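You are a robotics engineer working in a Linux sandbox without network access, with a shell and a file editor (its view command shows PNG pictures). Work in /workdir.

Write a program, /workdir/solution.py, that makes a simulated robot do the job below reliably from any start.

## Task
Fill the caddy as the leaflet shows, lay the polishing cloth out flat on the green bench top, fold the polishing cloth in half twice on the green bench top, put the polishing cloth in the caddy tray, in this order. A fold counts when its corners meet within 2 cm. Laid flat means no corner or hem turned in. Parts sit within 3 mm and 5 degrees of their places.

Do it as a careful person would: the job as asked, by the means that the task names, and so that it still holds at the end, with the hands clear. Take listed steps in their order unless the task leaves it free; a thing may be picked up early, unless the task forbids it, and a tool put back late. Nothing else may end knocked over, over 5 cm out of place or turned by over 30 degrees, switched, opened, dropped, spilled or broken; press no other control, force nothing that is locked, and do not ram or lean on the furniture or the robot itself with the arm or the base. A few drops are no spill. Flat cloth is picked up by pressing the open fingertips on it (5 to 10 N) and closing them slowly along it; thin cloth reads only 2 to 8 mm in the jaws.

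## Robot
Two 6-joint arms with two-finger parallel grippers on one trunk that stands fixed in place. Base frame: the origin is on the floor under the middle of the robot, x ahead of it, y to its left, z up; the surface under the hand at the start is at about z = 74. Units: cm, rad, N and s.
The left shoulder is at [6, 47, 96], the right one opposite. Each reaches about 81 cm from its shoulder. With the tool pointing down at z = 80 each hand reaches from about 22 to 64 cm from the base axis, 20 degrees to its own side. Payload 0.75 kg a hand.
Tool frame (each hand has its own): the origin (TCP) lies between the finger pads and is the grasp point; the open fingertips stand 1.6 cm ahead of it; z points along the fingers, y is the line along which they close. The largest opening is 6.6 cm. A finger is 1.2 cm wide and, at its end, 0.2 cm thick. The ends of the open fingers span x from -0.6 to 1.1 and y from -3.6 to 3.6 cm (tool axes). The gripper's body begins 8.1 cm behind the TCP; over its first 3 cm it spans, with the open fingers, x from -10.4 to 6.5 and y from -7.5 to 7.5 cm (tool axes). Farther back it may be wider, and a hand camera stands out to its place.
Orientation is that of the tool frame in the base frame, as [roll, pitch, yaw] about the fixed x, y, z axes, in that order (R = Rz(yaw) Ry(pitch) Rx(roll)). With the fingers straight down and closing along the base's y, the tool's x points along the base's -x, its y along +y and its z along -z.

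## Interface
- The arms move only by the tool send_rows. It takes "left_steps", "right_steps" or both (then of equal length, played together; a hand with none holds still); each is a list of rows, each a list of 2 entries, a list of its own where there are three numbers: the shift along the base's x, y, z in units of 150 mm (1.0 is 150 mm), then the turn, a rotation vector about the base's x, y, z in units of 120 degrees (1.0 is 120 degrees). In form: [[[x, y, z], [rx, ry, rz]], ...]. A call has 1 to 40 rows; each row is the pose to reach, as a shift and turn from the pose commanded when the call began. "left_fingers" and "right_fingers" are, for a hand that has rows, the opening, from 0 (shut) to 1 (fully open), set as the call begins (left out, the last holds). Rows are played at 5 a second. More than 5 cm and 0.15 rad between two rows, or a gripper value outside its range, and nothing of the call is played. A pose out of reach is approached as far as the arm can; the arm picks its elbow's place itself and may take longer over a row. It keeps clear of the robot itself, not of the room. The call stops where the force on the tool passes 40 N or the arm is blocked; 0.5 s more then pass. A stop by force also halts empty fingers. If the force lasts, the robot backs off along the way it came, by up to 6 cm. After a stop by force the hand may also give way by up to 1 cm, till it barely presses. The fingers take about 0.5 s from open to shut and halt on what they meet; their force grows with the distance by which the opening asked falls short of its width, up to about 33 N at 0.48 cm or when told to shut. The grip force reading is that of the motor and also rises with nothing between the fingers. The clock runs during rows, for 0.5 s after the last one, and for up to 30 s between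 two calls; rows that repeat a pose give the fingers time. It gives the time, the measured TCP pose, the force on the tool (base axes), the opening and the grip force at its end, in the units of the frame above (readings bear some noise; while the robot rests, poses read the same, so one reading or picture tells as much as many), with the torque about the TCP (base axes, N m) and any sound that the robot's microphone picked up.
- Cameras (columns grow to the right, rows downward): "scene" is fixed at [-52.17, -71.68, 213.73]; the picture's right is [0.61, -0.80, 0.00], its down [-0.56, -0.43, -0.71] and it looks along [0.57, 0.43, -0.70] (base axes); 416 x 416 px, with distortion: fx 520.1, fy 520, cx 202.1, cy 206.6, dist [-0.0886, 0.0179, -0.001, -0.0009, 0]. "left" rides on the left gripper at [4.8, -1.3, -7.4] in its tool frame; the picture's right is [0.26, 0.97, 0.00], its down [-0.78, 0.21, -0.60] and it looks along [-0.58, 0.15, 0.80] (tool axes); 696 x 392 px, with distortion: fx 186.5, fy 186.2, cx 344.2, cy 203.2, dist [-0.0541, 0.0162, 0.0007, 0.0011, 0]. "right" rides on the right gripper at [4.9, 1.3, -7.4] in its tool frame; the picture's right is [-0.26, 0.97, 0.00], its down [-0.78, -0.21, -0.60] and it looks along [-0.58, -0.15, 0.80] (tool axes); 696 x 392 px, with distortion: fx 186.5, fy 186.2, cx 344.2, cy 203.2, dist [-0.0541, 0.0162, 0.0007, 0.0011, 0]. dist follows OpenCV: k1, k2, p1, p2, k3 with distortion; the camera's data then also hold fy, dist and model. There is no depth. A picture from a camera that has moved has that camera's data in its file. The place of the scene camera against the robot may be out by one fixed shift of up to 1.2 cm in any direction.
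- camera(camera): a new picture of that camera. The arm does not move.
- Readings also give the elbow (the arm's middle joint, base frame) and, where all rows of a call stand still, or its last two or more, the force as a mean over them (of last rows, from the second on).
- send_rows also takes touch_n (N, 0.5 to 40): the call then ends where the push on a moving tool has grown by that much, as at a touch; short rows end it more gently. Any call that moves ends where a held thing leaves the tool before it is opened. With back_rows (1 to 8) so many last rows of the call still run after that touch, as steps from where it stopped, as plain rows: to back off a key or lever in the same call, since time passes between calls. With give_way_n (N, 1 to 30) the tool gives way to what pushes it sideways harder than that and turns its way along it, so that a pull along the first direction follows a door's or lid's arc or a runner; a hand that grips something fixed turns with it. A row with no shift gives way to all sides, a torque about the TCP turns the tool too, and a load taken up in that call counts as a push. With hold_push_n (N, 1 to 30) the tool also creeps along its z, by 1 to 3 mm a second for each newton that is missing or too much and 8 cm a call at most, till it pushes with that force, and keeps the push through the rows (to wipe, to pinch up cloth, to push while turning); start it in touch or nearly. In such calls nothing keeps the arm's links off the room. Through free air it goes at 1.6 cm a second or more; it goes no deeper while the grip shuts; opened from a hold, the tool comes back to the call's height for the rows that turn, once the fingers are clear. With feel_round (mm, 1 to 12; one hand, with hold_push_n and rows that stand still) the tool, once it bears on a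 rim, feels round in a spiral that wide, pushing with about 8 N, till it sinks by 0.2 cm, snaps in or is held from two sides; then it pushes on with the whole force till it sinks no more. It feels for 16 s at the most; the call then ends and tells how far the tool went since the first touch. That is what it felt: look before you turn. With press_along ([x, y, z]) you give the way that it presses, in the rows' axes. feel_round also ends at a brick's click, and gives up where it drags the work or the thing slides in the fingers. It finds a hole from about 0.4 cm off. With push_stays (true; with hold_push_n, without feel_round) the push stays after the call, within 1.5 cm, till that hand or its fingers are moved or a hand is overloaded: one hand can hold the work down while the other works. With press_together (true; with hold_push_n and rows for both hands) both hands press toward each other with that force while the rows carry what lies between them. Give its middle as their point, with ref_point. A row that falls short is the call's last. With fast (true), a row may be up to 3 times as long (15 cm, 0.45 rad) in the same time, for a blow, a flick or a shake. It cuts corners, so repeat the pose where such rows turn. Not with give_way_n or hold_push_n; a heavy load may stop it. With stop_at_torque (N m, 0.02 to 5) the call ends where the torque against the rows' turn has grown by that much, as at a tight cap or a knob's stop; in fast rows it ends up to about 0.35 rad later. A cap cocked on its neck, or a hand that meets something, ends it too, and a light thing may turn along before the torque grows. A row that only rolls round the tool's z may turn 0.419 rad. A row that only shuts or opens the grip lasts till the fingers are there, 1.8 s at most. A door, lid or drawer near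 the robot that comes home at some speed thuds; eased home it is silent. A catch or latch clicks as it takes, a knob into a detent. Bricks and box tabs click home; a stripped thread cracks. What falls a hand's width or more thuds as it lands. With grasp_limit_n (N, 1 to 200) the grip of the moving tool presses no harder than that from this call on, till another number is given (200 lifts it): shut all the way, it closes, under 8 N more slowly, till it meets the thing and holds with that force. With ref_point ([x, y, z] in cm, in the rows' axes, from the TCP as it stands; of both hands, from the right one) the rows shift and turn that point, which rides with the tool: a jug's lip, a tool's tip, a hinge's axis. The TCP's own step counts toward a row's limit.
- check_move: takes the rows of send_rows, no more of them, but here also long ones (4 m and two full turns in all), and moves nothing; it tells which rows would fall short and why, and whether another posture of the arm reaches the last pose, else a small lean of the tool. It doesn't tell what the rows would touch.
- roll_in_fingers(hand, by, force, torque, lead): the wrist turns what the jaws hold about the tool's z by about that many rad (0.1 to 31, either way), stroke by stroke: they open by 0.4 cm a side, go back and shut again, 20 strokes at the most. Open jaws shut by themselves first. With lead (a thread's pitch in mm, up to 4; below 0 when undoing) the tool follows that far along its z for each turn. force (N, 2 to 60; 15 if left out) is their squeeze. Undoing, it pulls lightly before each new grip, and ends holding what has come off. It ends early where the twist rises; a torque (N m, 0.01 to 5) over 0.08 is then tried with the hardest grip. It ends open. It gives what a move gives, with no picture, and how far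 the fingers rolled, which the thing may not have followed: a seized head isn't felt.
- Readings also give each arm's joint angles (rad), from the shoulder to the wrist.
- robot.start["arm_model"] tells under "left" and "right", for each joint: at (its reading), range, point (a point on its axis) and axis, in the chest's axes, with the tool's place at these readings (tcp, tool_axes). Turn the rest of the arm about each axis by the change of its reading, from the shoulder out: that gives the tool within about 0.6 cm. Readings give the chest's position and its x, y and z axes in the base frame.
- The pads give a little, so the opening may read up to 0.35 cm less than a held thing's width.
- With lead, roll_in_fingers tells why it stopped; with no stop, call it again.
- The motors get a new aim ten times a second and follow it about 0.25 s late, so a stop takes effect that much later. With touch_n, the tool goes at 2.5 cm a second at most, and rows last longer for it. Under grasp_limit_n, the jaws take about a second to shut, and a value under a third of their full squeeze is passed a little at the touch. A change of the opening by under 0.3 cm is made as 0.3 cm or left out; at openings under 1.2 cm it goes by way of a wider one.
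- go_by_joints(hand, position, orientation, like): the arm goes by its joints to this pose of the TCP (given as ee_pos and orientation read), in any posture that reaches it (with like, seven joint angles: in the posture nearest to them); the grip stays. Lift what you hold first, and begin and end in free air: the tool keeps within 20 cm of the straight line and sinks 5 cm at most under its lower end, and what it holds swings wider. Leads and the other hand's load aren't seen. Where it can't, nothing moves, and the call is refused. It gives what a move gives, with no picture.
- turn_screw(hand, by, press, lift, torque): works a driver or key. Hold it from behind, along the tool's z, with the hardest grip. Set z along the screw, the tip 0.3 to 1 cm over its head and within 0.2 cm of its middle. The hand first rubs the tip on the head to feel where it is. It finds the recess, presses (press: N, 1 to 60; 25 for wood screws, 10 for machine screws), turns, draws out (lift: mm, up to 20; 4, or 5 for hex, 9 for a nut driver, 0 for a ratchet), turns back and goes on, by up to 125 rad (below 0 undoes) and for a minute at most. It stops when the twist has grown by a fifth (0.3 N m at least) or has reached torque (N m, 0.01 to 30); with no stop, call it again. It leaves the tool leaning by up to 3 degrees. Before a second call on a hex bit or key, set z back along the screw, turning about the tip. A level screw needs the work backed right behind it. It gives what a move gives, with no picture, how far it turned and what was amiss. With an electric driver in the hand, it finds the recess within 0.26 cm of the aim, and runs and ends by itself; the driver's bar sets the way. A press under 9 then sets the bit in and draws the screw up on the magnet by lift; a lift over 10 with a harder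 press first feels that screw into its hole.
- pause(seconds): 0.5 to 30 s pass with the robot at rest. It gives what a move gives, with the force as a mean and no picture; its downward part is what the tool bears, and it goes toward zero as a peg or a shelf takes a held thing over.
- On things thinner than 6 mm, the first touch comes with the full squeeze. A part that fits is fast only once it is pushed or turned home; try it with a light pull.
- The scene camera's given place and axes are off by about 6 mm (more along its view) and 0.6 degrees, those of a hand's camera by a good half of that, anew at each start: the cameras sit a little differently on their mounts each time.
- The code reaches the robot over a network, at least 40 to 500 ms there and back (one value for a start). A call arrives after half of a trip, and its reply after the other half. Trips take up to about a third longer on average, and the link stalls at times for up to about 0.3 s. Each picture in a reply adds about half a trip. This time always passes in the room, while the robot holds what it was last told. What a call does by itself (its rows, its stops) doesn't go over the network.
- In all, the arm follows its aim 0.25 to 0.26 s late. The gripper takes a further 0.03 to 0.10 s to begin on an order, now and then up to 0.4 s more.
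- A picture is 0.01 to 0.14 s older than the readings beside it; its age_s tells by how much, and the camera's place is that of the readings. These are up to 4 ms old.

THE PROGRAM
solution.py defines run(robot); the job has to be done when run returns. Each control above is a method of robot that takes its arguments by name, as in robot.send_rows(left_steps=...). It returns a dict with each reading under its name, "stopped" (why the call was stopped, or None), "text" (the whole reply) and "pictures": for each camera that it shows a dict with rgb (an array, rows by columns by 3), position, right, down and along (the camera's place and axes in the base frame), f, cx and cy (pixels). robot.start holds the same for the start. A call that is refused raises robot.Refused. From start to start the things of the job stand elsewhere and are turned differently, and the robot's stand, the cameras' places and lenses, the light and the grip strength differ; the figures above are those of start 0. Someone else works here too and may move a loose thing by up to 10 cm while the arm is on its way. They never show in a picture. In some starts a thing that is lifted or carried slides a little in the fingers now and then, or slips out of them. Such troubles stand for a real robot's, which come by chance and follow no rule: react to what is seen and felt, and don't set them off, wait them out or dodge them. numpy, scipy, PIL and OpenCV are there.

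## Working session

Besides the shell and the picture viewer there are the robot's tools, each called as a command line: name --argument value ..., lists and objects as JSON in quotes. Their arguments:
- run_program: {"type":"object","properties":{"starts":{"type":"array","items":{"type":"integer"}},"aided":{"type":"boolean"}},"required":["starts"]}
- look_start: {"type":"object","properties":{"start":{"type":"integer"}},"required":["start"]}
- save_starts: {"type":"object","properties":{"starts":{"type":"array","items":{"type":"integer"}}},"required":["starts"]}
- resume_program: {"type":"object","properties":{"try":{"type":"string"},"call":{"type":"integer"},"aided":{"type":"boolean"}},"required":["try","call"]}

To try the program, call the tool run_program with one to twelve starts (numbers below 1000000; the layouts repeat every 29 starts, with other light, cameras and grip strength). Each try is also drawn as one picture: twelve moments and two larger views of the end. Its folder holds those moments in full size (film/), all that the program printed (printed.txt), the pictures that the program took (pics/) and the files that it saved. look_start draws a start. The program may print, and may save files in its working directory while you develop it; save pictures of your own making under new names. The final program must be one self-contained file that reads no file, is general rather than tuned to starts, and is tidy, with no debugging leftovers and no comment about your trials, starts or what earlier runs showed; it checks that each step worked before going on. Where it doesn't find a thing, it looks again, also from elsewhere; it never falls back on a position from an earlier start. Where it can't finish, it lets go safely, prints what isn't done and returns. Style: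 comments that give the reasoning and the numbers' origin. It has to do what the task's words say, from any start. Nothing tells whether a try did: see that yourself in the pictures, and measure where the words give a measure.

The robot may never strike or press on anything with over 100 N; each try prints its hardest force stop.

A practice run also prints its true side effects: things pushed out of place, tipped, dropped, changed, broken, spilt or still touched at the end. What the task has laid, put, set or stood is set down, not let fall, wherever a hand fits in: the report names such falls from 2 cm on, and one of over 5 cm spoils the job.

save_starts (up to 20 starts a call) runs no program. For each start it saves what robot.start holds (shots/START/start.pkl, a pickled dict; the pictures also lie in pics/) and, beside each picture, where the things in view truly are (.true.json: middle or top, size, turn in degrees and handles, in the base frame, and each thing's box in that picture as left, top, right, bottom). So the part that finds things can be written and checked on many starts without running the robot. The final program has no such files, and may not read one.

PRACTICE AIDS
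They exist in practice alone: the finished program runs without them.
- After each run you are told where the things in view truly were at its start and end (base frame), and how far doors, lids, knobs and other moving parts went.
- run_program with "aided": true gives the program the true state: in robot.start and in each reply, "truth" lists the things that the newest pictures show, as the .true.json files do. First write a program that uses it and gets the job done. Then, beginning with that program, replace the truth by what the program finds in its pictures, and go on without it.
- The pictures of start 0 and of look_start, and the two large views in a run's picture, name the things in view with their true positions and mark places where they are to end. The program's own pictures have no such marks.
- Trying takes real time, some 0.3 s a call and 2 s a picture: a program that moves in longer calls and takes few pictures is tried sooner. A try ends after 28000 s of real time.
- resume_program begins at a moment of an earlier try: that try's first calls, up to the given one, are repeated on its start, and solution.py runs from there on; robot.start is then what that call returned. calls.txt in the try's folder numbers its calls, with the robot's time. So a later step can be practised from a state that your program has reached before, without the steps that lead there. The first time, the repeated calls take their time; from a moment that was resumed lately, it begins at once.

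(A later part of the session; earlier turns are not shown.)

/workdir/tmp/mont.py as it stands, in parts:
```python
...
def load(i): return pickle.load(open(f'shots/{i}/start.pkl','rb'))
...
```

```bash
cd /workdir && cat src/a_geom.py src/dbg.py
```

```text
import cv2
import numpy as np
from scipy.ndimage import gaussian_filter1d
from scipy.optimize import least_squares
from scipy.spatial.transform import Rotation

# Lengths are in cm and angles in rad unless a name or a comment says degrees.

BENCH_Z = 74.0                        # the bench top, from the robot's description
UP = np.array([0.0, 0.0, 1.0])


class Trouble(Exception):
    """A step that could not be done, with the reason."""


# ---------------------------------------------------------------- geometry

def rot_x(a):
    c, s = np.cos(a), np.sin(a)
    return np.array([[1, 0, 0], [0, c, -s], [0, s, c]])


def rot_y(a):
    c, s = np.cos(a), np.sin(a)
    return np.array([[c, 0, s], [0, 1, 0], [-s, 0, c]])


def rot_z(a):
    c, s = np.cos(a), np.sin(a)
    return np.array([[c, -s, 0], [s, c, 0], [0, 0, 1]])


def rot_of(vector):
    return cv2.Rodrigues(np.asarray(vector, float))[0]


def vector_of(rot):
    return Rotation.from_matrix(rot).as_rotvec()


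def wrap(a, period=2 * np.pi):
    return (a + period / 2) % period - period / 2


def norm(v):
    return np.linalg.norm(v, axis=-1)


def unit(v):
    v = np.asarray(v, float)
    return v / (norm(v)[..., None] + 1e-12)


def heading(v):
    return np.arctan2(v[1], v[0])


def flat(angle):
    """The level unit vector with this heading."""
    return np.array([np.cos(angle), np.sin(angle), 0.0])


def at_height(p, z):
    return np.array([p[0], p[1], z], float)


def tool(yaw, tilt=0.0, roll=0.0):
    """Fingers down, raised by tilt toward the heading yaw, then rolled about themselves.

    Without roll the jaws close level and across that heading, and the camera is behind them.
    """
    return rot_z(yaw) @ rot_y(-tilt) @ np.diag([-1.0, 1.0, -1.0]) @ rot_z(roll)


def blend(a, b, t):
    """The pose (position, rotation) a share t of the way from a to b."""
    return a[0] + (b[0] - a[0]) * t, rot_of(vector_of(b[1] @ a[1].T) * t) @ a[1]


def eased(count):
    """Shares of a way for count rows: slow at both ends, so the soft joints don't overshoot."""
    speed = np.minimum(1.0, np.minimum(np.arange(1, count + 1) / 2, np.arange(count, 0, -1) / 3))
    return np.cumsum(speed) / speed.sum()


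# ---------------------------------------------------------------- arms

# Link lengths as robot.start["arm_model"] gives them.
UPPER_ARM = np.array([5.955, 0.0, 30.0])
FOREARM, WRIST_TO_TCP = 30.0, 20.0
LINK_TO_TOOL = np.array([[0.0, 0.0, 1.0], [0.0, 1.0, 0.0], [-1.0, 0.0, 0.0]])
TIP = 1.6                             # the fingertips stand this far ahead of the TCP
MAX_OPENING = 6.6
# Half the width of each joint's friction band: how far the command must lead before it moves.
FRICTION = np.radians([0.11, 0.8, 0.42, 0.15, 0.15, 0.12])


class Arm:
    """One arm: its kinematics, its state and the corrections found for its readings."""

    def __init__(self, name, start):
        self.name = name
        self.side = 1.0 if name == "left" else -1.0
        model = start["arm_model"][name]
        self.shoulder = np.array(start["chest position"]) + model["point"][1]
        self.limits = np.delete(np.array(model["range"]), 2, axis=0)    # the third is a dummy
        self.offsets = np.zeros(6)    # true joint angles less the read ones
        self.mount = np.zeros(6)      # shift and turn of the camera on its mount (tool axes)
        self.friction = FRICTION.copy()
        self.lead = np.zeros(6)       # the side of its friction band on which each joint rests
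        self.read(start)
        self.command = self.forward(self.q)
        self.goal = self.pose

    def links(self, q):
        """Elbow, wrist, TCP and the tool's rotation at the joint angles q."""
        turn = -self.side
        rot = rot_z(turn * q[0]) @ rot_y(q[1])
        elbow = self.shoulder + rot @ UPPER_ARM
        rot = rot @ rot_y(q[2] - np.pi / 2)
        wrist = elbow + rot[:, 0] * FOREARM
        rot = rot @ rot_x(turn * q[3]) @ rot_y(q[4]) @ rot_x(turn * q[5])
        return elbow, wrist, wrist + rot[:, 0] * WRIST_TO_TCP, rot @ LINK_TO_TOOL

    def forward(self, q):
        return self.links(q)[2:]

    def inverse(self, pose, like=None):
        """Joint angles for a pose, elbow up and the wrist nearest to like; None out of reach."""
        turn = -self.side
        w = pose[0] - pose[1][:, 2] * WRIST_TO_TCP - self.shoulder
        out, upper = np.hypot(w[0], w[1]), norm(UPPER_ARM)
        cosine = (upper ** 2 + w @ w - FOREARM ** 2) / (2 * upper * norm(w))
        if abs(cosine) > 1:
            return None
        rise = np.arctan2(w[2], out) + np.arccos(cosine)
        fore = np.arctan2(w[2] - upper * np.sin(rise), out - upper * np.cos(rise))
        q1 = np.pi / 2 - np.arctan2(UPPER_ARM[0], UPPER_ARM[2]) - rise
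        m = (rot_z(heading(w)) @ rot_y(-fore)).T @ pose[1] @ LINK_TO_TOOL.T
        q = np.array([turn * heading(w), q1, np.pi / 2 - fore - q1,
                      turn * np.arctan2(m[1, 0], -m[2, 0]), np.arccos(np.clip(m[0, 0], -1, 1)),
                      turn * np.arctan2(m[0, 1], m[0, 2])])
        flipped = np.r_[q[:3], wrap(q[3] + np.pi), -q[4], wrap(q[5] + np.pi)]
        if like is None:              # the forearm rolled as little as possible
            return q if abs(q[3]) <= np.pi / 2 else flipped
        return min((q, flipped), key=lambda c: np.abs(c - like).sum())

    def reaches(self, pose, like=None):
        """Whether the pose is in reach with some margin to the stretched arm and the limits."""
        q = self.inverse(pose, like)
        return (q is not None and q[2] > 0.42
                and np.all(q > self.limits[:, 0] + 0.1) and np.all(q < self.limits[:, 1] - 0.1))

    def read(self, reply):
        value = lambda key: reply[self.name + "_" + key]
        self.q = np.delete(np.array(value("joint angles")), 2)
        # The pose is read more finely than the angles are, so the angles are refined from it.
        fine = self.inverse((np.array(value("ee_pos")),
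                             Rotation.from_euler("xyz", value("orientation")).as_matrix()), self.q)
        if fine is not None and np.abs(fine - self.q).max() < 0.006:
            self.q = fine
        self.width = value("gripper_width")
        self.grip = value("grip_force")
        self.force = np.array(value("force"))

    @property
    def angles(self):
        return self.q + self.offsets

    @property
    def pose(self):
        """Where the tool truly is, as far as the calibration knows."""
        return self.forward(self.angles)

    def bearing(self, point):
        return heading(point - self.shoulder)

    def line(self, *poses, speed=15.0):
        """Joint angles, one set a row, for straight moves through the poses at speed cm/s."""
        poses = [self.goal, *poses]
        spans = [max(norm(b[0] - a[0]) / (speed / 5), norm(vector_of(b[1] @ a[1].T)) / 0.11, 1e-6)
                 for a, b in zip(poses, poses[1:])]
        ends = np.r_[0, np.cumsum(spans)]
        path = []
        for t in eased(int(np.ceil(ends[-1] + 1.5)) if ends[-1] > 0.3 else 1) * ends[-1]:
            i = min(np.searchsorted(ends, t, "right"), len(spans)) - 1
            path.append(blend(poses[i], poses[i + 1], (t - ends[i]) / spans[i]))
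        return self.follow(path)

    def follow(self, poses):
        path, q = [], self.angles
        for pose in poses:
            q = self.inverse(pose, q)
            if q is None:
                raise Trouble(f"the {self.name} hand can't reach {np.round(pose[0])}")
            path.append(q)
        return path

    def swing(self, *poses, speed=18.0):
        """Like line, but straight in the joints: safe through the wrist's singular posture."""
        qs = [self.angles] + [self.inverse(pose) for pose in poses]
        if any(q is None for q in qs):
            raise Trouble(f"the {self.name} hand can't reach {np.round(poses[-1][0])}")
        dense = np.vstack([np.linspace(a, b, 20)[:-1] for a, b in zip(qs, qs[1:])] + [qs[-1]])
        way = [self.forward(q) for q in dense]
        ends = np.r_[0, np.cumsum([max(norm(b[0] - a[0]) / (speed / 5), np.abs(dq).max() / 0.2,
                                       norm(vector_of(b[1] @ a[1].T)) / 0.11, 1e-6)
                                   for a, b, dq in zip(way, way[1:], np.diff(dense, axis=0))])]
        shares = eased(int(np.ceil(ends[-1] + 1.5))) * ends[-1]
        return list(np.array([np.interp(shares, ends, column) for column in dense.T]).T)

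    def commands(self, path):
        """The poses to command for a path: each joint is led by its friction band."""
        out, before = [], self.angles
        for q in path:
            moving = np.abs(q - before) > 4e-4
            self.lead = np.where(moving, np.sign(q - before), self.lead)
            before = np.where(moving, q, before)
            out.append(self.forward(q - self.offsets + self.friction * self.lead))
        return out

    def resync(self):
        """Take the command to be what it must be if the arm rests freely where it is read."""
        self.command = self.forward(self.q + self.friction * self.lead)


class Rig:
    """The robot's calls, in true poses."""

    def __init__(self, robot):
        self.robot = robot
        self.left, self.right = Arm("left", robot.start), Arm("right", robot.start)
        self.arms = (self.left, self.right)

    def update(self, reply):
        for arm in self.arms:
            arm.read(reply)

    def play(self, paths, opening=None, hold=0, free=True, **options):
        """Play {arm: path} together and return why the robot stopped, or None.

        opening is {arm: cm}; hold repeats the last row; free=False says that the hand may
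        lean on something, so that where it rests tells nothing about its command.
        """
        count = max(len(path) for path in paths.values())
        plans = {}
        for arm, path in paths.items():
            path = np.array([arm.angles, *path])
            shares = np.linspace(0, len(path) - 1, count + 1)[1:]
            rows = np.array([np.interp(shares, np.arange(len(path)), c) for c in path.T]).T
            plans[arm] = [arm.command] + arm.commands(rows)
            arm.goal = arm.forward(rows[-1])
        # A row may be 5 cm and 0.15 rad long at most; longer ones are cut for both hands alike.
        cuts = [max(int(max(norm(p[i + 1][0] - p[i][0]) / 4.9,
                            norm(vector_of(p[i + 1][1] @ p[i][1].T)) / 0.147)) + 1
                    for p in plans.values()) for i in range(count)]
        for arm, p in plans.items():
            plans[arm] = [blend(p[i], p[i + 1], (k + 1) / n)
                          for i, n in enumerate(cuts) for k in range(n)] + p[-1:] * hold
        for arm, cm in (opening or {}).items():
            options[arm.name + "_fingers"] = float(np.clip(cm / MAX_OPENING, 0, 1))
        stopped = None
        for first in range(0, sum(cuts) + hold, 40):
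            for arm, plan in plans.items():
                chunk, (p0, rot0) = plan[first:first + 40], arm.command
                options[arm.name + "_steps"] = [
                    [((p - p0) / 15).tolist(), (vector_of(rot @ rot0.T) / np.radians(120)).tolist()]
                    for p, rot in chunk]
                arm.command = chunk[-1]
            reply = self.robot.send_rows(**options)
            self.update(reply)
            stopped = reply["stopped"] or ("out of reach" if "out of reach" in reply["text"] else None)
            if stopped:
                break
        for arm in plans:
            if free or stopped:
                arm.resync()
            if stopped:
                arm.goal = arm.pose
        return stopped

    def move(self, arm, *poses, speed=15.0, opening=None, **options):
        return self.play({arm: arm.line(*poses, speed=speed)},
                         None if opening is None else {arm: opening}, **options)

    def swing(self, arm, *poses, speed=18.0, opening=None, **options):
        return self.play({arm: arm.swing(*poses, speed=speed)},
                         None if opening is None else {arm: opening}, **options)

    def jaws(self, arm, opening, rows=3, **options):
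        """Open or shut the jaws with the command left as it is."""
        reply = self.robot.send_rows(**{
            arm.name + "_steps": [[[0, 0, 0], [0, 0, 0]]] * rows,
            arm.name + "_fingers": float(np.clip(opening / MAX_OPENING, 0, 1))}, **options)
        self.update(reply)

    def settle(self, arm, pose, tolerance=0.1, tries=4):
        """Correct the last millimetres, in free air, till the tool is at the pose."""
        for _ in range(tries):
            now = arm.pose
            if norm(now[0] - pose[0]) + 8 * norm(vector_of(now[1] @ pose[1].T)) < tolerance:
                break
            before, aim, lead = arm.angles, arm.follow([pose])[0], arm.lead
            aim = np.where(np.abs(aim - before) > 0.001, aim, before)
            if self.play({arm: [aim]}, hold=1):
                break
            # A joint that turned round and went too far has less friction than was thought.
            over = (arm.angles - aim) * arm.lead * (arm.lead == -lead)
            arm.friction = np.clip(arm.friction - 0.3 * over, 0.2 * FRICTION, 1.4 * FRICTION)
            arm.resync()
        arm.goal = pose
import pickle, time
RANGE=[[-3.05433,3.05433],[-1.81514,1.22173],[0,0],[0.03491,3.10669],[-3.05433,3.05433],[-1.8326,2.19911],[-3.05433,3.05433]]
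MODEL={'left':{'point':[0,[6,47,0]],'range':RANGE},'right':{'point':[0,[6,-47,0]],'range':RANGE}}
class Spy:
    """development only: logs every call"""
    def __init__(s,robot): s._r=robot; s.start=dict(robot.start); s.start.setdefault('arm_model',MODEL); s.start.setdefault('chest position',[0,0,96]); s.Refused=robot.Refused; s.log=[]; s.last=robot.start; s.t=0
    def __getattr__(s,name):
        f=getattr(s._r,name)
        def call(**k):
            r=f(**k); s.last=r; s.t=r.get('time_s',s.t)
            d={a:b for a,b in r.items() if a!='pictures'}; d.update(call=name,args=k,n=len(s.log)+1)
            if name=='camera': d['pic']={a:b for a,b in r['pictures'][k['camera']].items() if a!='rgb'}
            s.log.append(d); return r
        return call
    def truth(s,name):
        for d in s.log[::-1]+[s.start]:
            for t in d.get('truth') or []:
                if name in t['name']: return t
    def save(s): pickle.dump(s.log,open('log.pkl','wb'))
LOG=open('log.txt','w')
def say(*a):
    print(*[np.round(x,2).tolist() if isinstance(x,(np.ndarray,float,np.floating)) else x for x in a],file=LOG,flush=True)
def run(robot):
    spy=Spy(robot)
    try: main(spy)
    except Exception:
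        import traceback; say(traceback.format_exc()); print('EXC',traceback.format_exc()[-200:])
    finally: spy.save()
```

```bash
cd /workdir && cat src/cam.py tmp/dev.py tmp/reg0.py tmp/a4.py tmp/e4.py tmp/e5.py; cat tmp/grid.py
```

```text
import cv2
class View:
    def __init__(s,pic):
        s.rgb=np.asarray(pic['rgb']); s.p=np.array(pic['position'],float)
        s.R=Rot.from_matrix(np.array([pic['right'],pic['down'],pic['along']],float).T).as_matrix()
        s.K=np.array([[pic['f'],0,pic['cx']],[0,pic.get('fy',pic['f']),pic['cy']],[0,0,1.]]); s.dist=np.array(pic.get('dist',[0]*5),float)
        s.H,s.W=s.rgb.shape[:2]
    def proj(s,P,pose=None):
        p,R=pose or (s.p,s.R)
        c=(np.asarray(P,float)-p)@R; z=np.maximum(c[...,2],1e-3); x=c[...,0]/z; y=c[...,1]/z; r2=x*x+y*y
        k1,k2,p1,p2,_=s.dist; g=1+k1*r2+k2*r2*r2
        u=np.stack([s.K[0,0]*(x*g+2*p1*x*y+p2*(r2+2*x*x))+s.K[0,2],s.K[1,1]*(y*g+p1*(r2+2*y*y)+2*p2*x*y)+s.K[1,2]],-1)
        u[(r2>6)|(c[...,2]<.5)]=-1e3
        return u
    def rays(s,uv):
        uv=np.asarray(uv,float); n=cv2.undistortPointsIter(uv.reshape(-1,1,2),s.K,s.dist,None,None,(3,30,1e-6)).reshape(-1,2)
        d=np.c_[n,np.ones(len(n))]@s.R.T
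        return (d/np.linalg.norm(d,axis=1)[:,None]).reshape(uv.shape[:-1]+(3,))
    def hit(s,uv,z):
        d=s.rays(uv); return s.p+d*((z-s.p[2])/d[...,2])[...,None]
    def top(s,x0,x1,y0,y1,z,res=.1,img=None):
        X,Y=np.meshgrid(np.arange(x1,x0,-res),np.arange(y1,y0,-res),indexing='ij')
        u=s.proj(np.dstack([X,Y,np.full_like(X,z)])).astype(np.float32)
        return cv2.remap(s.rgb if img is None else img,u[...,0],u[...,1],cv2.INTER_LINEAR)
import sys,pickle,json,glob,os
import numpy as np, cv2
from PIL import Image
exec(open('/workdir/src/kin.py').read()); exec(open('/workdir/src/cam.py').read())
def loadpic(f):
    d=json.load(open(f[:-4]+'.json')); d['rgb']=np.array(Image.open(f).convert('RGB')); return d
def show(ims,cols,f='/workdir/tmp/v.png'):
    H=max(i.shape[0] for i in ims); W=max(i.shape[1] for i in ims); rows=(len(ims)+cols-1)//cols
    G=np.zeros((rows*H,cols*W,3),np.uint8)
    for k,i in enumerate(ims):
        if i.ndim==2: i=np.dstack([i]*3)
        G[k//cols*H:k//cols*H+i.shape[0],k%cols*W:k%cols*W+i.shape[1]]=i
    Image.fromarray(G).save(f)
from dev import *
from scipy.optimize import least_squares
from scipy.ndimage import gaussian_filter1d
G0=np.array([11.0*0+8.5,3.8,-0.5,-4.4,-8.5, 1.5,2.0,1.1,1.7,1.3, 11.0,6.3,3.2,0.0])  # hole y, r, hole x, block x0, rim z, edge bias
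def model(g,cam):
    """samples: point, outward normal point, kind"""
    P=[];T=[];N=[];K=[]
    def line(a,b,n,k,m):
        a=np.array(a,float);b=np.array(b,float)
        for t in (np.arange(m)+.5)/m: P.append(a+(b-a)*t);T.append((b-a)/np.linalg.norm(b-a));N.append(n);K.append(k)
    z=3.2;x0=g[11]
    line([15,-11,z],[15,11,z],[1,0,0],0,24); line([x0,-10,z],[x0,10,z],[-1,0,0],1,20)
    for s in(1,-1): line([x0,11*s,z],[15,11*s,z],[0,s,0],0,10)
    for i in range(5):
        for a in np.arange(16)*np.pi/8:
            e=np.array([np.cos(a),np.sin(a),0]); P.append(np.array([g[10],g[i],z])+e*g[5+i]);T.append([-e[1],e[0],0]);N.append(-e);K.append(2)
    for s in(1,-1):
        zz=0 if cam[1]*s>11 else g[12]
        line([-15,11*s,zz],[x0,11*s,zz],[0,s,0],3 if zz else 4,20)
    zz=0 if cam[0]<-15 else g[12]
    line([-15,-11,zz],[-15,11,zz],[-1,0,0],3 if zz else 4,20)
    return np.array(P),np.array(T),np.array(N,float),np.array(K)
def normals(v,P,T,N,pose):
    u=v.proj(P,pose); t=v.proj(P+.05*T,pose)-u; t/=np.linalg.norm(t,axis=1)[:,None]+1e-9; n=np.c_[-t[:,1],t[:,0]]
    s=np.sign(((v.proj(P+.05*N,pose)-u)*n).sum(1)); return u,n*s[:,None]
def search(v,u,n,K,r):
    s=np.arange(-r-3,r+3.01,.5); m=(u[:,None]+n[:,None]*s[None,:,None]).astype(np.float32)
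    c=cv2.remap(v.f,m[...,0],m[...,1],cv2.INTER_LINEAR)
    f=np.where((K>=3)[:,None],(c[...,0]-c[...,1])*2,c[...,0]+c[...,1]-c[...,2])
    g=-gaussian_filter1d(f,1.5,axis=1,order=1)*2
    ins=np.roll(c,4,1); out=np.roll(c,-4,1)
    pale=(ins[...,0]>ins[...,1])&(ins[...,1]>.72*ins[...,0])&(ins[...,2]<.85*ins[...,1])&(ins[...,0]>110)
    wood=(ins[...,0]>ins[...,1])&(ins[...,0]>50)
    ok=np.where((K>=3)[:,None],wood&(out[...,1]>out[...,0])&(out[...,1]>60),pale)
    ok&=(out.sum(-1)>150)|(K==2)[:,None]|(K==1)[:,None]
    pk=(g>=np.roll(g,1,1))&(g>=np.roll(g,-1,1))&ok&(abs(s)<=r)
    sc=np.where(pk,g*np.exp(-.5*(s/r)**2),0); i=np.clip(sc.argmax(1),1,len(s)-2); a=np.arange(len(u))
    d=s[i]+.25*(g[a,i-1]-g[a,i+1])/(g[a,i-1]-2*g[a,i]+g[a,i+1]-1e-9)
    good=(sc[a,i]>8)&(u[:,0]>4)&(u[:,0]<v.W-5)&(u[:,1]>4)&(u[:,1]<v.H-5)
    return u+n*d[:,None],good
def pose_of(v,c,x): return (v.p-c+x[:3],Rot.from_rotvec(x[3:]).as_matrix()@v.R)
def fit(v,c,g,x=None,rs=(14,10,6,4,3,2.5)):
    v.f=v.rgb.astype(np.float32); x=np.zeros(6) if x is None else x
    for r in rs:
        pose=pose_of(v,c,x); P,T,N,K=model(g,pose[0]); u,n=normals(v,P,T,N,pose); e,ok=search(v,u,n,K,r)
        if r>7: ok&=K!=2
        f=lambda x:np.r_[((v.proj(P[ok],pose_of(v,c,x))-e[ok])*n[ok]).sum(1)+g[13],x[:3]/2,x[3:]/.1]
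        o=least_squares(f,x,loss='cauchy',f_scale=max(.4,r/5),x_scale=[1,1,1,.05,.05,.05]); x=o.x
    return x,(e,n,ok,K),o.fun[:-6]
if __name__=='__main__':
    D=[]
    for st,cy in [(0,19),(1,29),(4,24),(10,14)]:
        L=[d for d in pickle.load(open(f'runs/004_start{st}/log.pkl','rb'))]
        fs=sorted(glob.glob(f'runs/004_start{st}/pics/*left.png'))[1:]
        idx=[i for i,d in enumerate(L) if d['kind']=='cam' and d['c']=='left']
        for f,i in zip(fs,idx):
            v=View(loadpic(f)); c=np.array([44.3,cy,74]); x,m,res=fit(v,c,G0)
            D.append(dict(st=st,f=f,v=v,c=c,x=x,m=m,r=L[i-1],n=(abs(res)<1).sum()))
    g=G0.copy()
    for it in range(4):
        A=[];B=[]
        for d in D:
            d['x'],d['m'],res=fit(d['v'],d['c'],g,d['x'],(4,2.5)); d['n']=(abs(res)<.8).sum(); d['res']=res
            if d['n']<90: continue
            e,n,ok,K=d['m']; cam=pose_of(d['v'],d['c'],d['x'])[0]
            f=lambda y:((d['v'].proj(model(y[6:],cam)[0][ok],pose_of(d['v'],d['c'],y[:6]))-e[ok])*n[ok]).sum(1)+y[6+13]
            y=np.r_[d['x'],g]; r=f(y); J=np.array([(f(y+1e-4*k)-r)/1e-4 for k in np.eye(len(y))]).T
            w=1/np.sqrt(1+(r/.4)**2); J*=w[:,None]; r=r*w
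            Q,_=np.linalg.qr(J[:,:6]); A.append(J[:,6:]-Q@(Q.T@J[:,6:])); B.append(r-Q@(Q.T@r))
        g=g-np.linalg.lstsq(np.vstack(A),np.concatenate(B),rcond=None)[0]; print(g.round(3),len(A),np.concatenate(B).std())
    print([d['n'] for d in D])
    pickle.dump([dict(st=d['st'],f=d['f'],x=d['x'],n=d['n'],r=d['r'],p=d['v'].p,R=d['v'].R) for d in D],open('tmp/reg0.pkl','wb'))
from dev import *
from scipy.optimize import least_squares
np.set_printoptions(suppress=True,linewidth=200,precision=2)
D=pickle.load(open('tmp/reg0.pkl','rb'))
def grav(h,q):
    p,R,O,A=fk(h,q,True)
    ms=[((O[1]+O[2])/2,0.8,1),((O[2]+O[3])/2,0.75,2),(p-R[:,2]*11-R[:,0]*1.0,0.9,5)]
    return np.array([sum(np.cross(c-O[j],[0,0,-9.81*m])@A[j] for c,m,k in ms if k>=j)/100 for j in range(6)])
for st in (0,1,4,10):
    d=[a for a in D if a['st']==st]
    for a in d:
        r=a['r']; a['q']=ik('left',np.array(r['left_ee_pos']),R_of(r,'left'),q_of(r,'left')); p,R=fk('left',a['q']); a['cp']=R.T@(a['p']-p); a['cR']=R.T@a['R']; a['g']=grav('left',a['q'])
        a['e']=ik('left',*r['cmd']['left'],like=a['q'])-a['q']
    def f(y,on):
        y=y*on; out=[]
        for a in d:
            q=a['q']+np.radians(y[:6]+y[15:21]*a['g']+y[21:27]*np.tanh(a['g']/.03)); p,R=fk('left',q)
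            cp=p+R@(a['cp']+y[6:9])+y[12:15]; cR=R@Rot.from_rotvec(np.radians(y[9:12])).as_matrix()@a['cR']
            tR=Rot.from_rotvec(a['x'][3:]).as_matrix()@a['R']
            out.append(np.r_[(cp-a['p']-a['x'][:3])*10,np.degrees(Rot.from_matrix(cR@tR.T).as_rotvec())*3])
        return np.r_[np.ravel(out),y/np.r_[[2]*6,[.3]*3,[.3]*3,[.05]*3,[.5]*3,[2]*3,[.5]*6]*.4]
    for name,on in [('off+cam',np.r_[np.ones(15),np.zeros(12)]),('+sag',np.r_[np.ones(21),np.zeros(6)]),('+lash',np.ones(27))]:
        o=least_squares(f,np.zeros(27),args=(on,)); r=o.fun[:-27].reshape(-1,6)
        print(st,name,'rms mm',r[:,:3].std(0),'deg',r[:,3:].std(0)/3,'| off',o.x[:6],'cam',o.x[6:9],o.x[9:12],'sag',o.x[15:21],'lash',o.x[24:27])
print(np.array([a['g'] for a in d]).mean(0),np.array([a['g'] for a in d]).std(0))
ims=[]
for i in range(8):
    s=pickle.load(open(f'shots/{i}/start.pkl','rb')); ims.append(cv2.resize(s['pictures']['left']['rgb'][135:205,260:430],None,fx=2.5,fy=2.5,interpolation=cv2.INTER_CUBIC))
    cv2.drawMarker(ims[-1],(60,42),(255,0,0)); cv2.drawMarker(ims[-1],(355,118),(255,0,0))
show(ims,4)
D=np.radians
def main(robot):
    g=Rig(robot); L,R=g.left,g.right
    def cl(c='scene'):
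        robot.camera(camera=c); t=robot.truth('polishing'); say('   ',len(robot.log),c,t['own_corners'],t['lies_open'],t['top_z']); return t
    def mv(a,pose,how='move',**k):
        s=getattr(g,how)(a,pose,**k); say(len(robot.log),robot.t,a.name,how,pose[0],'err',a.pose[0]-pose[0],np.degrees(vector_of(a.pose[1]@pose[1].T)),'w',a.width,a.grip,s)
    def st(a,pose):
        for i in range(3):
            g.play({a:a.follow([pose])},hold=1); say('     settle',a.pose[0]-pose[0],np.degrees(vector_of(a.pose[1]@pose[1].T)))
    t=cl(); m=np.array(t['centre']); cy=robot.truth('care caddy')['centre'][1]
    mv(R,(at_height(m,88),tool(0.3)),opening=6.6); st(R,(at_height(m,88),tool(0.3)))
    mv(R,(at_height(m,76.3),tool(0.3)),free=False,speed=8); g.jaws(R,0,5); say('w',R.width,R.grip)
    H=np.array([44,cy-27.,0])
    mv(R,(at_height(m,100),tool(0.3,D(20))))
    mv(R,(at_height(H,122),tool(R.bearing(H),D(60))),'swing',hold=8)
    def take(a,k,depth,into):
        for it in range(2):
            C=np.array(cl()['own_corners']); p=C[k]+into*depth; Rt=tool(a.bearing(p),D(75))
            mv(a,(p-Rt[:,2]*(14 if it==0 else 6),Rt),'swing' if it==0 else 'move',opening=6.6); cl(a.name)
        mv(a,(p+Rt[:,2]*0.3,Rt),speed=8); st(a,(p+Rt[:,2]*0.3,Rt)); cl(a.name); g.jaws(a,0,5); say('w',a.width,a.grip); cl(a.name)
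    C=np.array(cl()['own_corners']); k=C[:,2].argmin()
    mv(R,(R.goal[0]+UP*(90-C[k,2]),R.goal[1]),'swing',hold=5)
    take(L,k,2.0,UP)
    p=R.goal[0]; q=L.goal[0]
    g.play({L:L.swing((at_height(H,108)+[0,8,0],tool(L.bearing(H),D(65)))),R:R.swing((at_height(H,112)+[0,-10,0],tool(R.bearing(H),D(60))))})
    g.jaws(R,6.6); mv(R,(R.goal[0]-flat(R.bearing(H))*14,R.goal[1]),'swing')
    mv(L,(at_height(H,124),tool(L.bearing(H),D(60))),'swing',hold=10)
    C=np.array(cl()['own_corners']); cl('right')
    j=min([(k+1)%4,(k+3)%4],key=lambda j:(C[j]-C[k])@flat(R.bearing(H)))
    take(R,j,1.5,unit(C.mean(0)-C[j]))
    mid=np.array([52,cy-35,108.]); u=flat(D(105))
    def both(mid,half,tilt,speed=12):
        g.play({a:a.swing((mid+u*half*a.side,tool(a.bearing(mid+u*half*a.side),D(tilt))),speed=speed) for a in g.arms},hold=2); say('both',L.pose[0],R.pose[0],L.width,R.width,L.force,R.force)
    mid=np.array([48,cy-34,110.])
    both(mid,12.5,65); cl(); cl('right')
    both(np.array([53,cy-32,102.]),12.5,70); cl()
    both(np.array([42,cy-35,88.]),12.5,50)
    both(np.array([32,cy-37,77.]),12.5,25); cl()
    g.jaws(L,4); g.jaws(R,4)
    g.play({a:a.line((a.goal[0]+[-2,2*a.side,1],a.goal[1]),(a.goal[0]+[-2,6*a.side,15],a.goal[1])) for a in g.arms})
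    mv(L,(np.array([35,30,100.]),tool(0)),'swing'); mv(R,(np.array([42,cy-34,105.]),tool(0,D(-25))),'swing',opening=0); cl('right'); cl()
D=np.radians
def main(robot):
    g=Rig(robot); L,R=g.left,g.right; cy=24
    def T(tag=''):
        t=robot.truth('polishing'); C=np.array(t['own_corners']); say('   ',len(robot.log),robot.t,tag,t['own_corners'],'sides',norm(C-np.roll(C,1,0)),t['lies_open'],t['top_z']); return C
    def cam(c): robot.camera(camera=c)
    u=flat(D(97))
    def poses(mid,half,tl,tr,rr=0): 
        mid=np.array(mid,float); a=mid+u*half; b=mid-u*half
        return {L:(a,tool(L.bearing(a),D(tl))),R:(b,tool(R.bearing(b),D(tr),D(rr)))}
    def both(*ps,speed=12,**k):
        s=g.play({a:a.swing(*[p[a] for p in ps],speed=speed) for a in g.arms},**k); say('both',L.pose[0],R.pose[0],L.width,R.width,L.force,R.force,s)
    both(poses([50,cy-33,106],12.5,70,45,-30))
    for half in (13,13.5,14,14.5,15):
        both(poses([50,cy-33,106],half,70,45,-30),free=False); T(half)
        if (R.force-L.force)@u>14: break
    half-=.5
    both(poses([61,cy-32,104],half,75,50,-30),hold=3); T()
    both(poses([56,cy-32.5,97],half,60,35,-40),poses([42,cy-34,84],half,30,5,-50),poses([34,cy-35,77.5],half,10,0,-50),poses([30.5,cy-35.5,76.5],half,5,0,-50),speed=10); T('laid')
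    cam('left');cam('right')
    g.play({a:[a.angles]*3 for a in g.arms},opening={L:3,R:3}); T('open')
    g.play({a:a.line((a.goal[0]+[-1,1.5*a.side,1],a.goal[1]),(a.goal[0]+[-1,3*a.side,12],a.goal[1])) for a in g.arms}); T('up')
    g.swing(L,(np.array([35,30,100.]),tool(0)))
    def look():
        m=T('look').mean(0); p=np.array([m[0]-6,m[1]-8,102.]); g.swing(R,(p,tool(R.bearing(p),D(-15))),opening=0); cam('right')
    look()
    def pinch(p,d,w,push,name):
        yaw=heading(d)+np.pi/2; yaw=R.bearing(p)+wrap(yaw-R.bearing(p),np.pi); Rt=tool(yaw)
        g.swing(R,(at_height(p,84),Rt),opening=w); g.move(R,(at_height(p,77),Rt)); g.settle(R,(at_height(p,76.8),Rt),.2,2)
        z=[[[0,0,0],[0,0,0]]]
        g.update(robot.send_rows(right_steps=z*6,hold_push_n=push)); say(name,'pressed',R.pose[0],R.force); cam('right')
        g.update(robot.send_rows(right_steps=z*6,hold_push_n=push,right_fingers=0)); say(name,'closed',robot.t,R.pose[0],R.force,R.width,R.grip)
        R.lead=np.zeros(6); R.resync(); R.goal=R.pose; cam('right')
        g.move(R,(at_height(p,81),Rt),speed=8); say(name,'lifted',R.width,R.grip); T(name); cam('right')
        g.move(R,(at_height(p,76.4),Rt),speed=8); g.jaws(R,w); g.move(R,(at_height(p,85),Rt)); T('released'); cam('right')
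    for k,(name,w) in enumerate([('edge',4.5),('diag',5),('on',5),('side',4.5)]):
        C=T(); i=0; c=C[i]; e1=unit((C[1]-c)*[1,1,0]); e2=unit((C[3]-c)*[1,1,0]); dg=unit(e1+e2)
        if name=='edge': pinch(c+e1*2.2+e2*(w/2-.8),e2,w,6,name)
        if name=='diag': pinch(c+dg*(w/2-.3),dg,w,6,name)
        if name=='on': pinch(c+e1*2.2+e2*(w/2+.7),e2,w,6,name)
        if name=='side': pinch(c+e1*(w/2+.7)+e2*1.5,e1,w,6,name)
    look()
#!/usr/bin/env python3
"""grid.py out cols scale files... : tile pictures with their names"""
import sys, cv2, numpy as np, os
out,cols,sc=sys.argv[1],int(sys.argv[2]),float(sys.argv[3])
ims=[]
for f in sys.argv[4:]:
    crop=None
    if '@' in f: f,c=f.split('@'); crop=[int(v) for v in c.split(',')]
    im=cv2.imread(f)
    if crop: im=im[crop[1]:crop[3],crop[0]:crop[2]]
    im=cv2.resize(im,None,fx=sc,fy=sc,interpolation=cv2.INTER_CUBIC if sc>1 else cv2.INTER_AREA)
    cv2.putText(im,os.path.basename(f)[:-4],(3,14),0,0.5,(0,255,255),1); ims.append(im)
H=max(i.shape[0] for i in ims); W=max(i.shape[1] for i in ims)
rows=(len(ims)+cols-1)//cols
G=np.zeros((rows*H,cols*W,3),np.uint8)
for k,i in enumerate(ims): G[k//cols*H:k//cols*H+i.shape[0],k%cols*W:k%cols*W+i.shape[1]]=i
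cv2.imwrite(out,G)
```

View /workdir/start0/pics/000_scene.png

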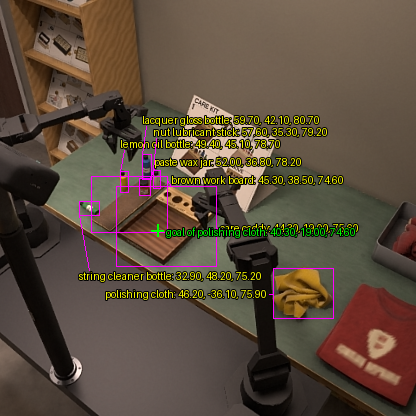

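```bash
cd /workdir && ls shots/4 shots/4/* runs/007_start4/pics; cat shots/4/pics/000_left.true.json | head -80; cat runs/007_start4/log.txt
```

```text
shots/4/start.pkl

runs/007_start4/pics:
056_right.json
056_right.png
068_left.json
068_left.png
069_right.json
069_right.png
075_right.json
075_right.png
083_right.json
083_right.png
085_right.json
085_right.png
087_right.json
087_right.png
092_right.json
092_right.png
098_right.json
098_right.png
101_right.json
101_right.png
103_right.json
103_right.png
108_right.json
108_right.png
115_right.json
115_right.png
117_right.json
117_right.png
120_right.json
120_right.png
124_right.json
124_right.png
130_right.json
130_right.png
132_right.json
132_right.png
135_right.json
135_right.png
139_right.json
139_right.png
141_right.json
141_right.png

shots/4:
pics
start.pkl

shots/4/pics:
000_left.json
000_left.png
000_left.true.json
000_right.json
000_right.png
000_right.true.json
000_scene.json
000_scene.png
000_scene.true.json
{"time_s": 0.0, "things": [{"name": "lemon oil bottle", "centre": [41.9, 48.0, 79.9], "size": [2.8, 2.8, 9.5], "yaw": 49.0, "tilt": 0, "foot_top_z": [75.2, 84.7], "box": [393, 158, 418, 182]}, {"name": "paste wax jar", "centre": [29.7, 43.8, 78.2], "size": [3.8, 3.8, 6.0], "yaw": -108.0, "tilt": 0, "foot_top_z": [75.2, 81.2], "box": [398, 85, 433, 115]}, {"name": "nut lubricant stick", "centre": [31.9, 38.3, 77.2], "size": [2.0, 2.0, 8.0], "yaw": 3.0, "tilt": 73, "foot_top_z": [75.0, 79.5], "box": [354, 89, 399, 113]}, {"name": "lacquer gloss bottle", "centre": [52.8, 46.1, 80.7], "size": [3.2, 3.2, 11.0], "yaw": 122.0, "tilt": 0, "foot_top_z": [75.2, 86.2], "box": [367, 195, 388, 236]}, {"name": "string cleaner bottle", "centre": [55.8, 39.7, 79.7], "size": [2.4, 2.4, 9.0], "yaw": 176.0, "tilt": 0, "foot_top_z":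 [75.2, 84.2], "box": [340, 201, 352, 232]}, {"name": "polishing cloth", "centre": [42.6, -28.1, 75.9], "corners": [[33.5, -29.8, 75.4], [45.6, -37.6, 74.8], [48.4, -17.7, 74.8], [35.3, -21.0, 75.5]], "top_z": 80.3, "own_corners": [[35.7, -21.2, 74.1], [33.5, -29.8, 75.4], [43.4, -25.6, 79.2], [47.2, -18.1, 74.1]], "lies_open": 0.21, "box": [-518, -251, 40, 105]}, {"name": "green bench top", "top": [64.8, 3.5, 74.0], "size": [161.0, 78.0], "yaw": 90.0}, {"name": "caddy tray", "top": [40.3, 24.0, 74.6], "size": [20.6, 20.6], "yaw": -90.0}, {"name": "care caddy", "centre": [44.3, 24.0, 75.6], "size": [22.0, 30.0, 3.2], "yaw": -90.0, "tilt": 0, "foot_top_z": [74.0, 77.2], "box": [214, 28, 364, 217]}, {"name": "brown work board", "centre": [45.2, 43.5, 74.6], "size": [10.0, 32.0, 1.2], "yaw": -89.0, "tilt": 0, "foot_top_z": [74.0, 75.2], "box": [335, 84, 425, 224]}]}both [48.3, 3.62, 106.56] [51.46, -21.46, 106.78] 0.06 0.15 [0.4, -0.1, 3.1] [-6.2, -3.1, -2.8] None
both [48.46, 3.97, 105.93] [51.6, -22.13, 105.91] 0.06 0.15 [1.4, 0.1, 2.9] [-1.3, -1.7, 1.9] None
    2 68.5 13 [[50.5, -23.4, 106.2], [47.7, 4.5, 106.2], [51.1, 6.8, 78.5], [56.1, -23.5, 77.4]] sides [29.34, 28.04, 28.0, 30.73] 0.18 107.8
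both [48.36, 4.36, 106.04] [51.61, -22.6, 106.14] 0.06 0.15 [7.6, -6.2, -1.3] [7.0, 4.1, 0.7] None
    3 69.6 13.5 [[50.5, -23.8, 106.4], [47.6, 4.9, 106.3], [51.0, 6.7, 78.5], [55.9, -23.8, 77.6]] sides [29.3, 28.85, 28.06, 30.9] 0.18 108.0
both [48.22, 4.9, 105.82] [51.54, -23.17, 106.02] 0.06 0.15 [6.6, -6.0, 0.8] [7.5, 3.8, 0.7] None
    4 70.7 14 [[50.4, -24.4, 106.3], [47.5, 5.5, 106.1], [51.0, 6.7, 78.2], [55.6, -24.0, 77.4]] sides [29.37, 30.04, 28.14, 31.05] 0.16 107.9
both [48.24, 5.45, 105.87] [51.65, -23.47, 105.89] 0.06 0.15 [6.5, -6.4, -1.4] [-6.1, -2.9, -3.2] None
    5 71.8 14.5 [[50.7, -24.4, 106.2], [47.4, 5.9, 106.2], [51.0, 7.1, 78.3], [55.2, -23.6, 77.2]] sides [29.36, 30.48, 28.16, 31.01] 0.14 107.6
both [48.16, 5.97, 105.89] [51.66, -23.97, 106.08] 0.06 0.15 [6.3, -6.9, -0.9] [7.7, 4.3, 1.7] None
    6 73.0 15 [[50.7, -24.6, 106.4], [47.5, 6.1, 106.7], [51.4, 6.8, 78.2], [54.8, -24.1, 77.4]] sides [29.29, 30.87, 28.77, 31.1] 0.12 107.7
both [59.22, 6.47, 103.79] [62.8, -22.51, 103.65] 0.06 0.15 [-6.3, 3.0, 0.4] [-7.9, -3.8, -1.6] None
    7 75.7  [[61.7, -23.2, 103.9], [58.7, 6.5, 104.6], [61.9, 7.7, 76.2], [66.0, -22.9, 75.2]] sides [29.02, 29.86, 28.6, 30.89] 0.17 105.6
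both [28.51, 3.47, 77.16] [31.89, -26.23, 77.66] 0.06 0.15 [-3.1, 7.6, 1.7] [5.2, 3.4, -4.0] None
    8 81.0 laid [[31.8, -27.0, 78.9], [28.8, 3.6, 78.5], [57.5, 5.7, 74.1], [59.2, -26.1, 74.1]] sides [27.83, 30.75, 29.11, 31.85] 0.93 79.0
    11 83.9 open [[30.5, -25.3, 77.6], [28.1, 2.8, 77.0], [57.5, 5.7, 74.1], [59.1, -26.1, 74.1]] sides [28.82, 28.21, 29.68, 31.84] 0.97 77.6
    12 85.7 up [[27.9, -27.2, 74.1], [26.2, 3.8, 74.7], [57.5, 5.7, 74.1], [59.1, -26.1, 74.1]] sides [31.22, 31.05, 31.36, 31.84] 0.99 74.9
    13 88.8 look [[27.9, -27.2, 74.1], [26.2, 3.8, 74.7], [57.5, 5.7, 74.1], [59.1, -26.1, 74.1]] sides [31.22, 31.05, 31.36, 31.84] 0.99 74.9
    15 91.5  [[27.9, -27.2, 74.1], [26.2, 3.8, 74.7], [57.5, 5.7, 74.1], [59.1, -26.1, 74.1]] sides [31.22, 31.05, 31.36, 31.84] 0.99 74.9
edge pressed [29.52, -24.64, 76.27] [0.3, -0.6, 2.4]
edge closed 102.3 [29.48, -24.67, 75.77] [-3.2, -3.5, 13.8] 0.0 22.6
edge lifted 0.0 22.9
    24 104.3 edge [[27.9, -27.2, 74.1], [26.2, 3.8, 74.7], [57.5, 5.7, 74.1], [59.1, -26.1, 74.1]] sides [31.22, 31.05, 31.36, 31.84] 0.99 74.9
    28 109.4 released [[27.9, -27.2, 74.1], [26.2, 3.8, 74.7], [57.5, 5.7, 74.1], [59.1, -26.1, 74.1]] sides [31.22, 31.05, 31.36, 31.84] 0.99 74.9
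    29 109.4  [[27.9, -27.2, 74.1], [26.2, 3.8, 74.7], [57.5, 5.7, 74.1], [59.1, -26.1, 74.1]] sides [31.22, 31.05, 31.36, 31.84] 0.99 74.9
diag pressed [29.35, -25.54, 75.76] [-1.5, -2.4, 11.0]
diag closed 122.3 [29.42, -25.45, 75.76] [0.5, -0.7, 9.1] 0.21 28.7
diag lifted 0.21 28.8
    37 124.3 diag [[28.8, -25.7, 79.9], [24.2, 0.9, 74.6], [55.6, 3.5, 74.1], [56.9, -28.1, 74.1]] sides [28.79, 27.51, 31.51, 31.63] 0.95 81.1
    41 129.6 released [[25.9, -28.8, 74.3], [24.2, 0.9, 74.6], [55.6, 3.5, 74.1], [56.9, -28.1, 74.1]] sides [31.01, 29.75, 31.51, 31.63] 0.98 75.4
    42 129.6  [[25.9, -28.8, 74.3], [24.2, 0.9, 74.6], [55.6, 3.5, 74.1], [56.9, -28.1, 74.1]] sides [31.01, 29.75, 31.51, 31.63] 0.98 75.4
on pressed [29.38, -26.17, 76.37] [-1.9, -2.9, 2.1]
on closed 143.0 [29.42, -26.19, 75.74] [-7.1, -7.6, 20.1] 0.0 21.1
on lifted 0.0 20.6
    51 144.9 on [[26.0, -29.2, 74.1], [24.2, 0.9, 74.6], [55.6, 3.5, 74.1], [56.9, -28.1, 74.1]] sides [30.92, 30.16, 31.51, 31.63] 0.98 75.4
    55 150.2 released [[25.9, -29.3, 74.1], [24.2, 0.9, 74.6], [55.6, 3.5, 74.1], [56.9, -28.1, 74.1]] sides [31.02, 30.25, 31.51, 31.63] 0.98 75.4
    56 150.2  [[25.9, -29.3, 74.1], [24.2, 0.9, 74.6], [55.6, 3.5, 74.1], [56.9, -28.1, 74.1]] sides [31.02, 30.25, 31.51, 31.63] 0.98 75.4
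side pressed [27.31, -26.18, 75.79] [-4.4, -5.9, 13.9]
side closed 161.9 [27.52, -25.87, 75.78] [-3.1, -2.4, 8.5] 0.24 27.1
side lifted 0.24 27.7
    64 163.8 side [[25.5, -27.1, 77.3], [22.9, -1.0, 74.6], [54.3, 2.6, 74.1], [55.9, -29.2, 74.1]] sides [30.64, 26.37, 31.61, 31.84] 0.94 80.4
    68 168.9 released [[24.8, -28.9, 74.1], [22.9, -1.0, 74.6], [54.3, 2.6, 74.1], [55.9, -29.2, 74.1]] sides [31.1, 27.97, 31.61, 31.84] 0.95 76.1
    69 168.9 look [[24.8, -28.9, 74.1], [22.9, -1.0, 74.6], [54.3, 2.6, 74.1], [55.9, -29.2, 74.1]] sides [31.1, 27.97, 31.61, 31.84] 0.95 76.1
```

```bash
cd /workdir && P=runs/007_start4/pics; python3 tmp/grid.py tmp/v.png 3 0.7 $P/075_right.png $P/083_right.png $P/085_right.png $P/098_right.png $P/101_right.png $P/103_right.png $P/108_right.png $P/130_right.png $P/132_right.png $P/135_right.png $P/139_right.png $P/141_right.png
```

```text
(no output)
```

View /workdir/tmp/v.png

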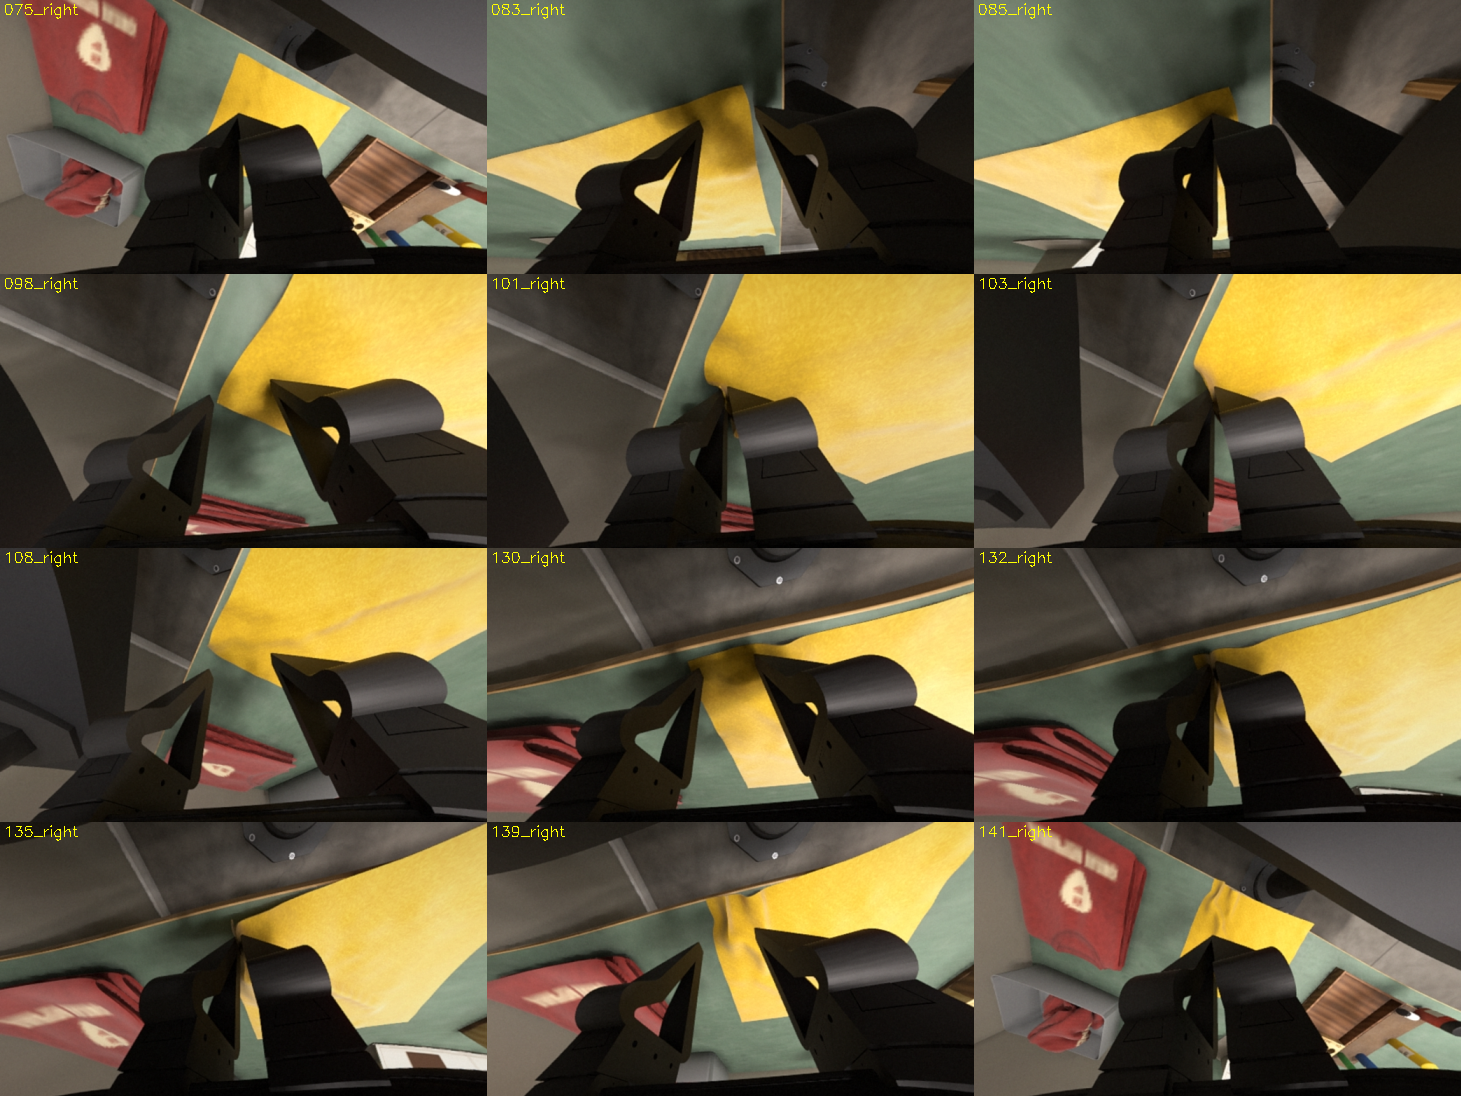

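```bash
cd /workdir && cat > tmp/ls.py <<'E'
import json,glob
for s in range(29):
    T={}
    for f in glob.glob(f'shots/{s}/pics/*.true.json'):
        for t in json.load(open(f))['things']: T[t['name']]=t
    cy=T['care caddy']['centre'][1]; b=T.get('brown work board')
    o=f"{s:2d} cy{cy:.0f} board {b['centre'][0]:.1f},{b['centre'][1]-cy:.1f},{b['yaw']+90:.0f} |"
    for n,t in T.items():
        if any(k in n for k in('bottle','jar','stick')) and 'goal' not in n and t['tilt']>3:
            c=t['centre']; o+=f" {n.split()[1][:4]}({c[0]:.1f},{c[1]-cy:.1f},{c[2]-74:.1f} t{t['tilt']} y{t['yaw']:.0f})"
    print(o)
E
python3 tmp/ls.py; ls runs/004_start4/pics | head -40; P=runs/004_start4/pics; Q=runs/004_start0/pics; python3 tmp/grid.py tmp/v.png 2 1 $(ls $P/*left.png | sed -n '2p;5p;8p') $(ls $Q/*left.png | sed -n '2p;5p;8p')
```

```text
 0 cy19 board 45.3,19.5,0 | clea(32.9,29.2,1.2 t90 y2)
000_left.json
000_left.png
000_right.json
000_right.png
000_scene.json
000_scene.png
001_scene.json
001_scene.png
004_left.json
004_left.png
007_left.json
007_left.png
009_left.json
009_left.png
012_left.json
012_left.png
014_left.json
014_left.png
017_left.json
017_left.png
019_left.json
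019_left.png
021_left.json
021_left.png
024_left.json
024_left.png
026_left.json
026_left.png
029_left.json
029_left.png
031_left.json
031_left.png
034_left.json
034_left.png
036_left.json
036_left.png
039_left.json
039_left.png
041_left.json
041_left.pngTraceback (most recent call last):
  File "/workdir/tmp/ls.py", line 7, in <module>
    o=f"{s:2d} cy{cy:.0f} board {b['centre'][0]:.1f},{b['centre'][1]-cy:.1f},{b['yaw']+90:.0f} |"
                                 ~^^^^^^^^^^
TypeError: 'NoneType' object is not subscriptable
```

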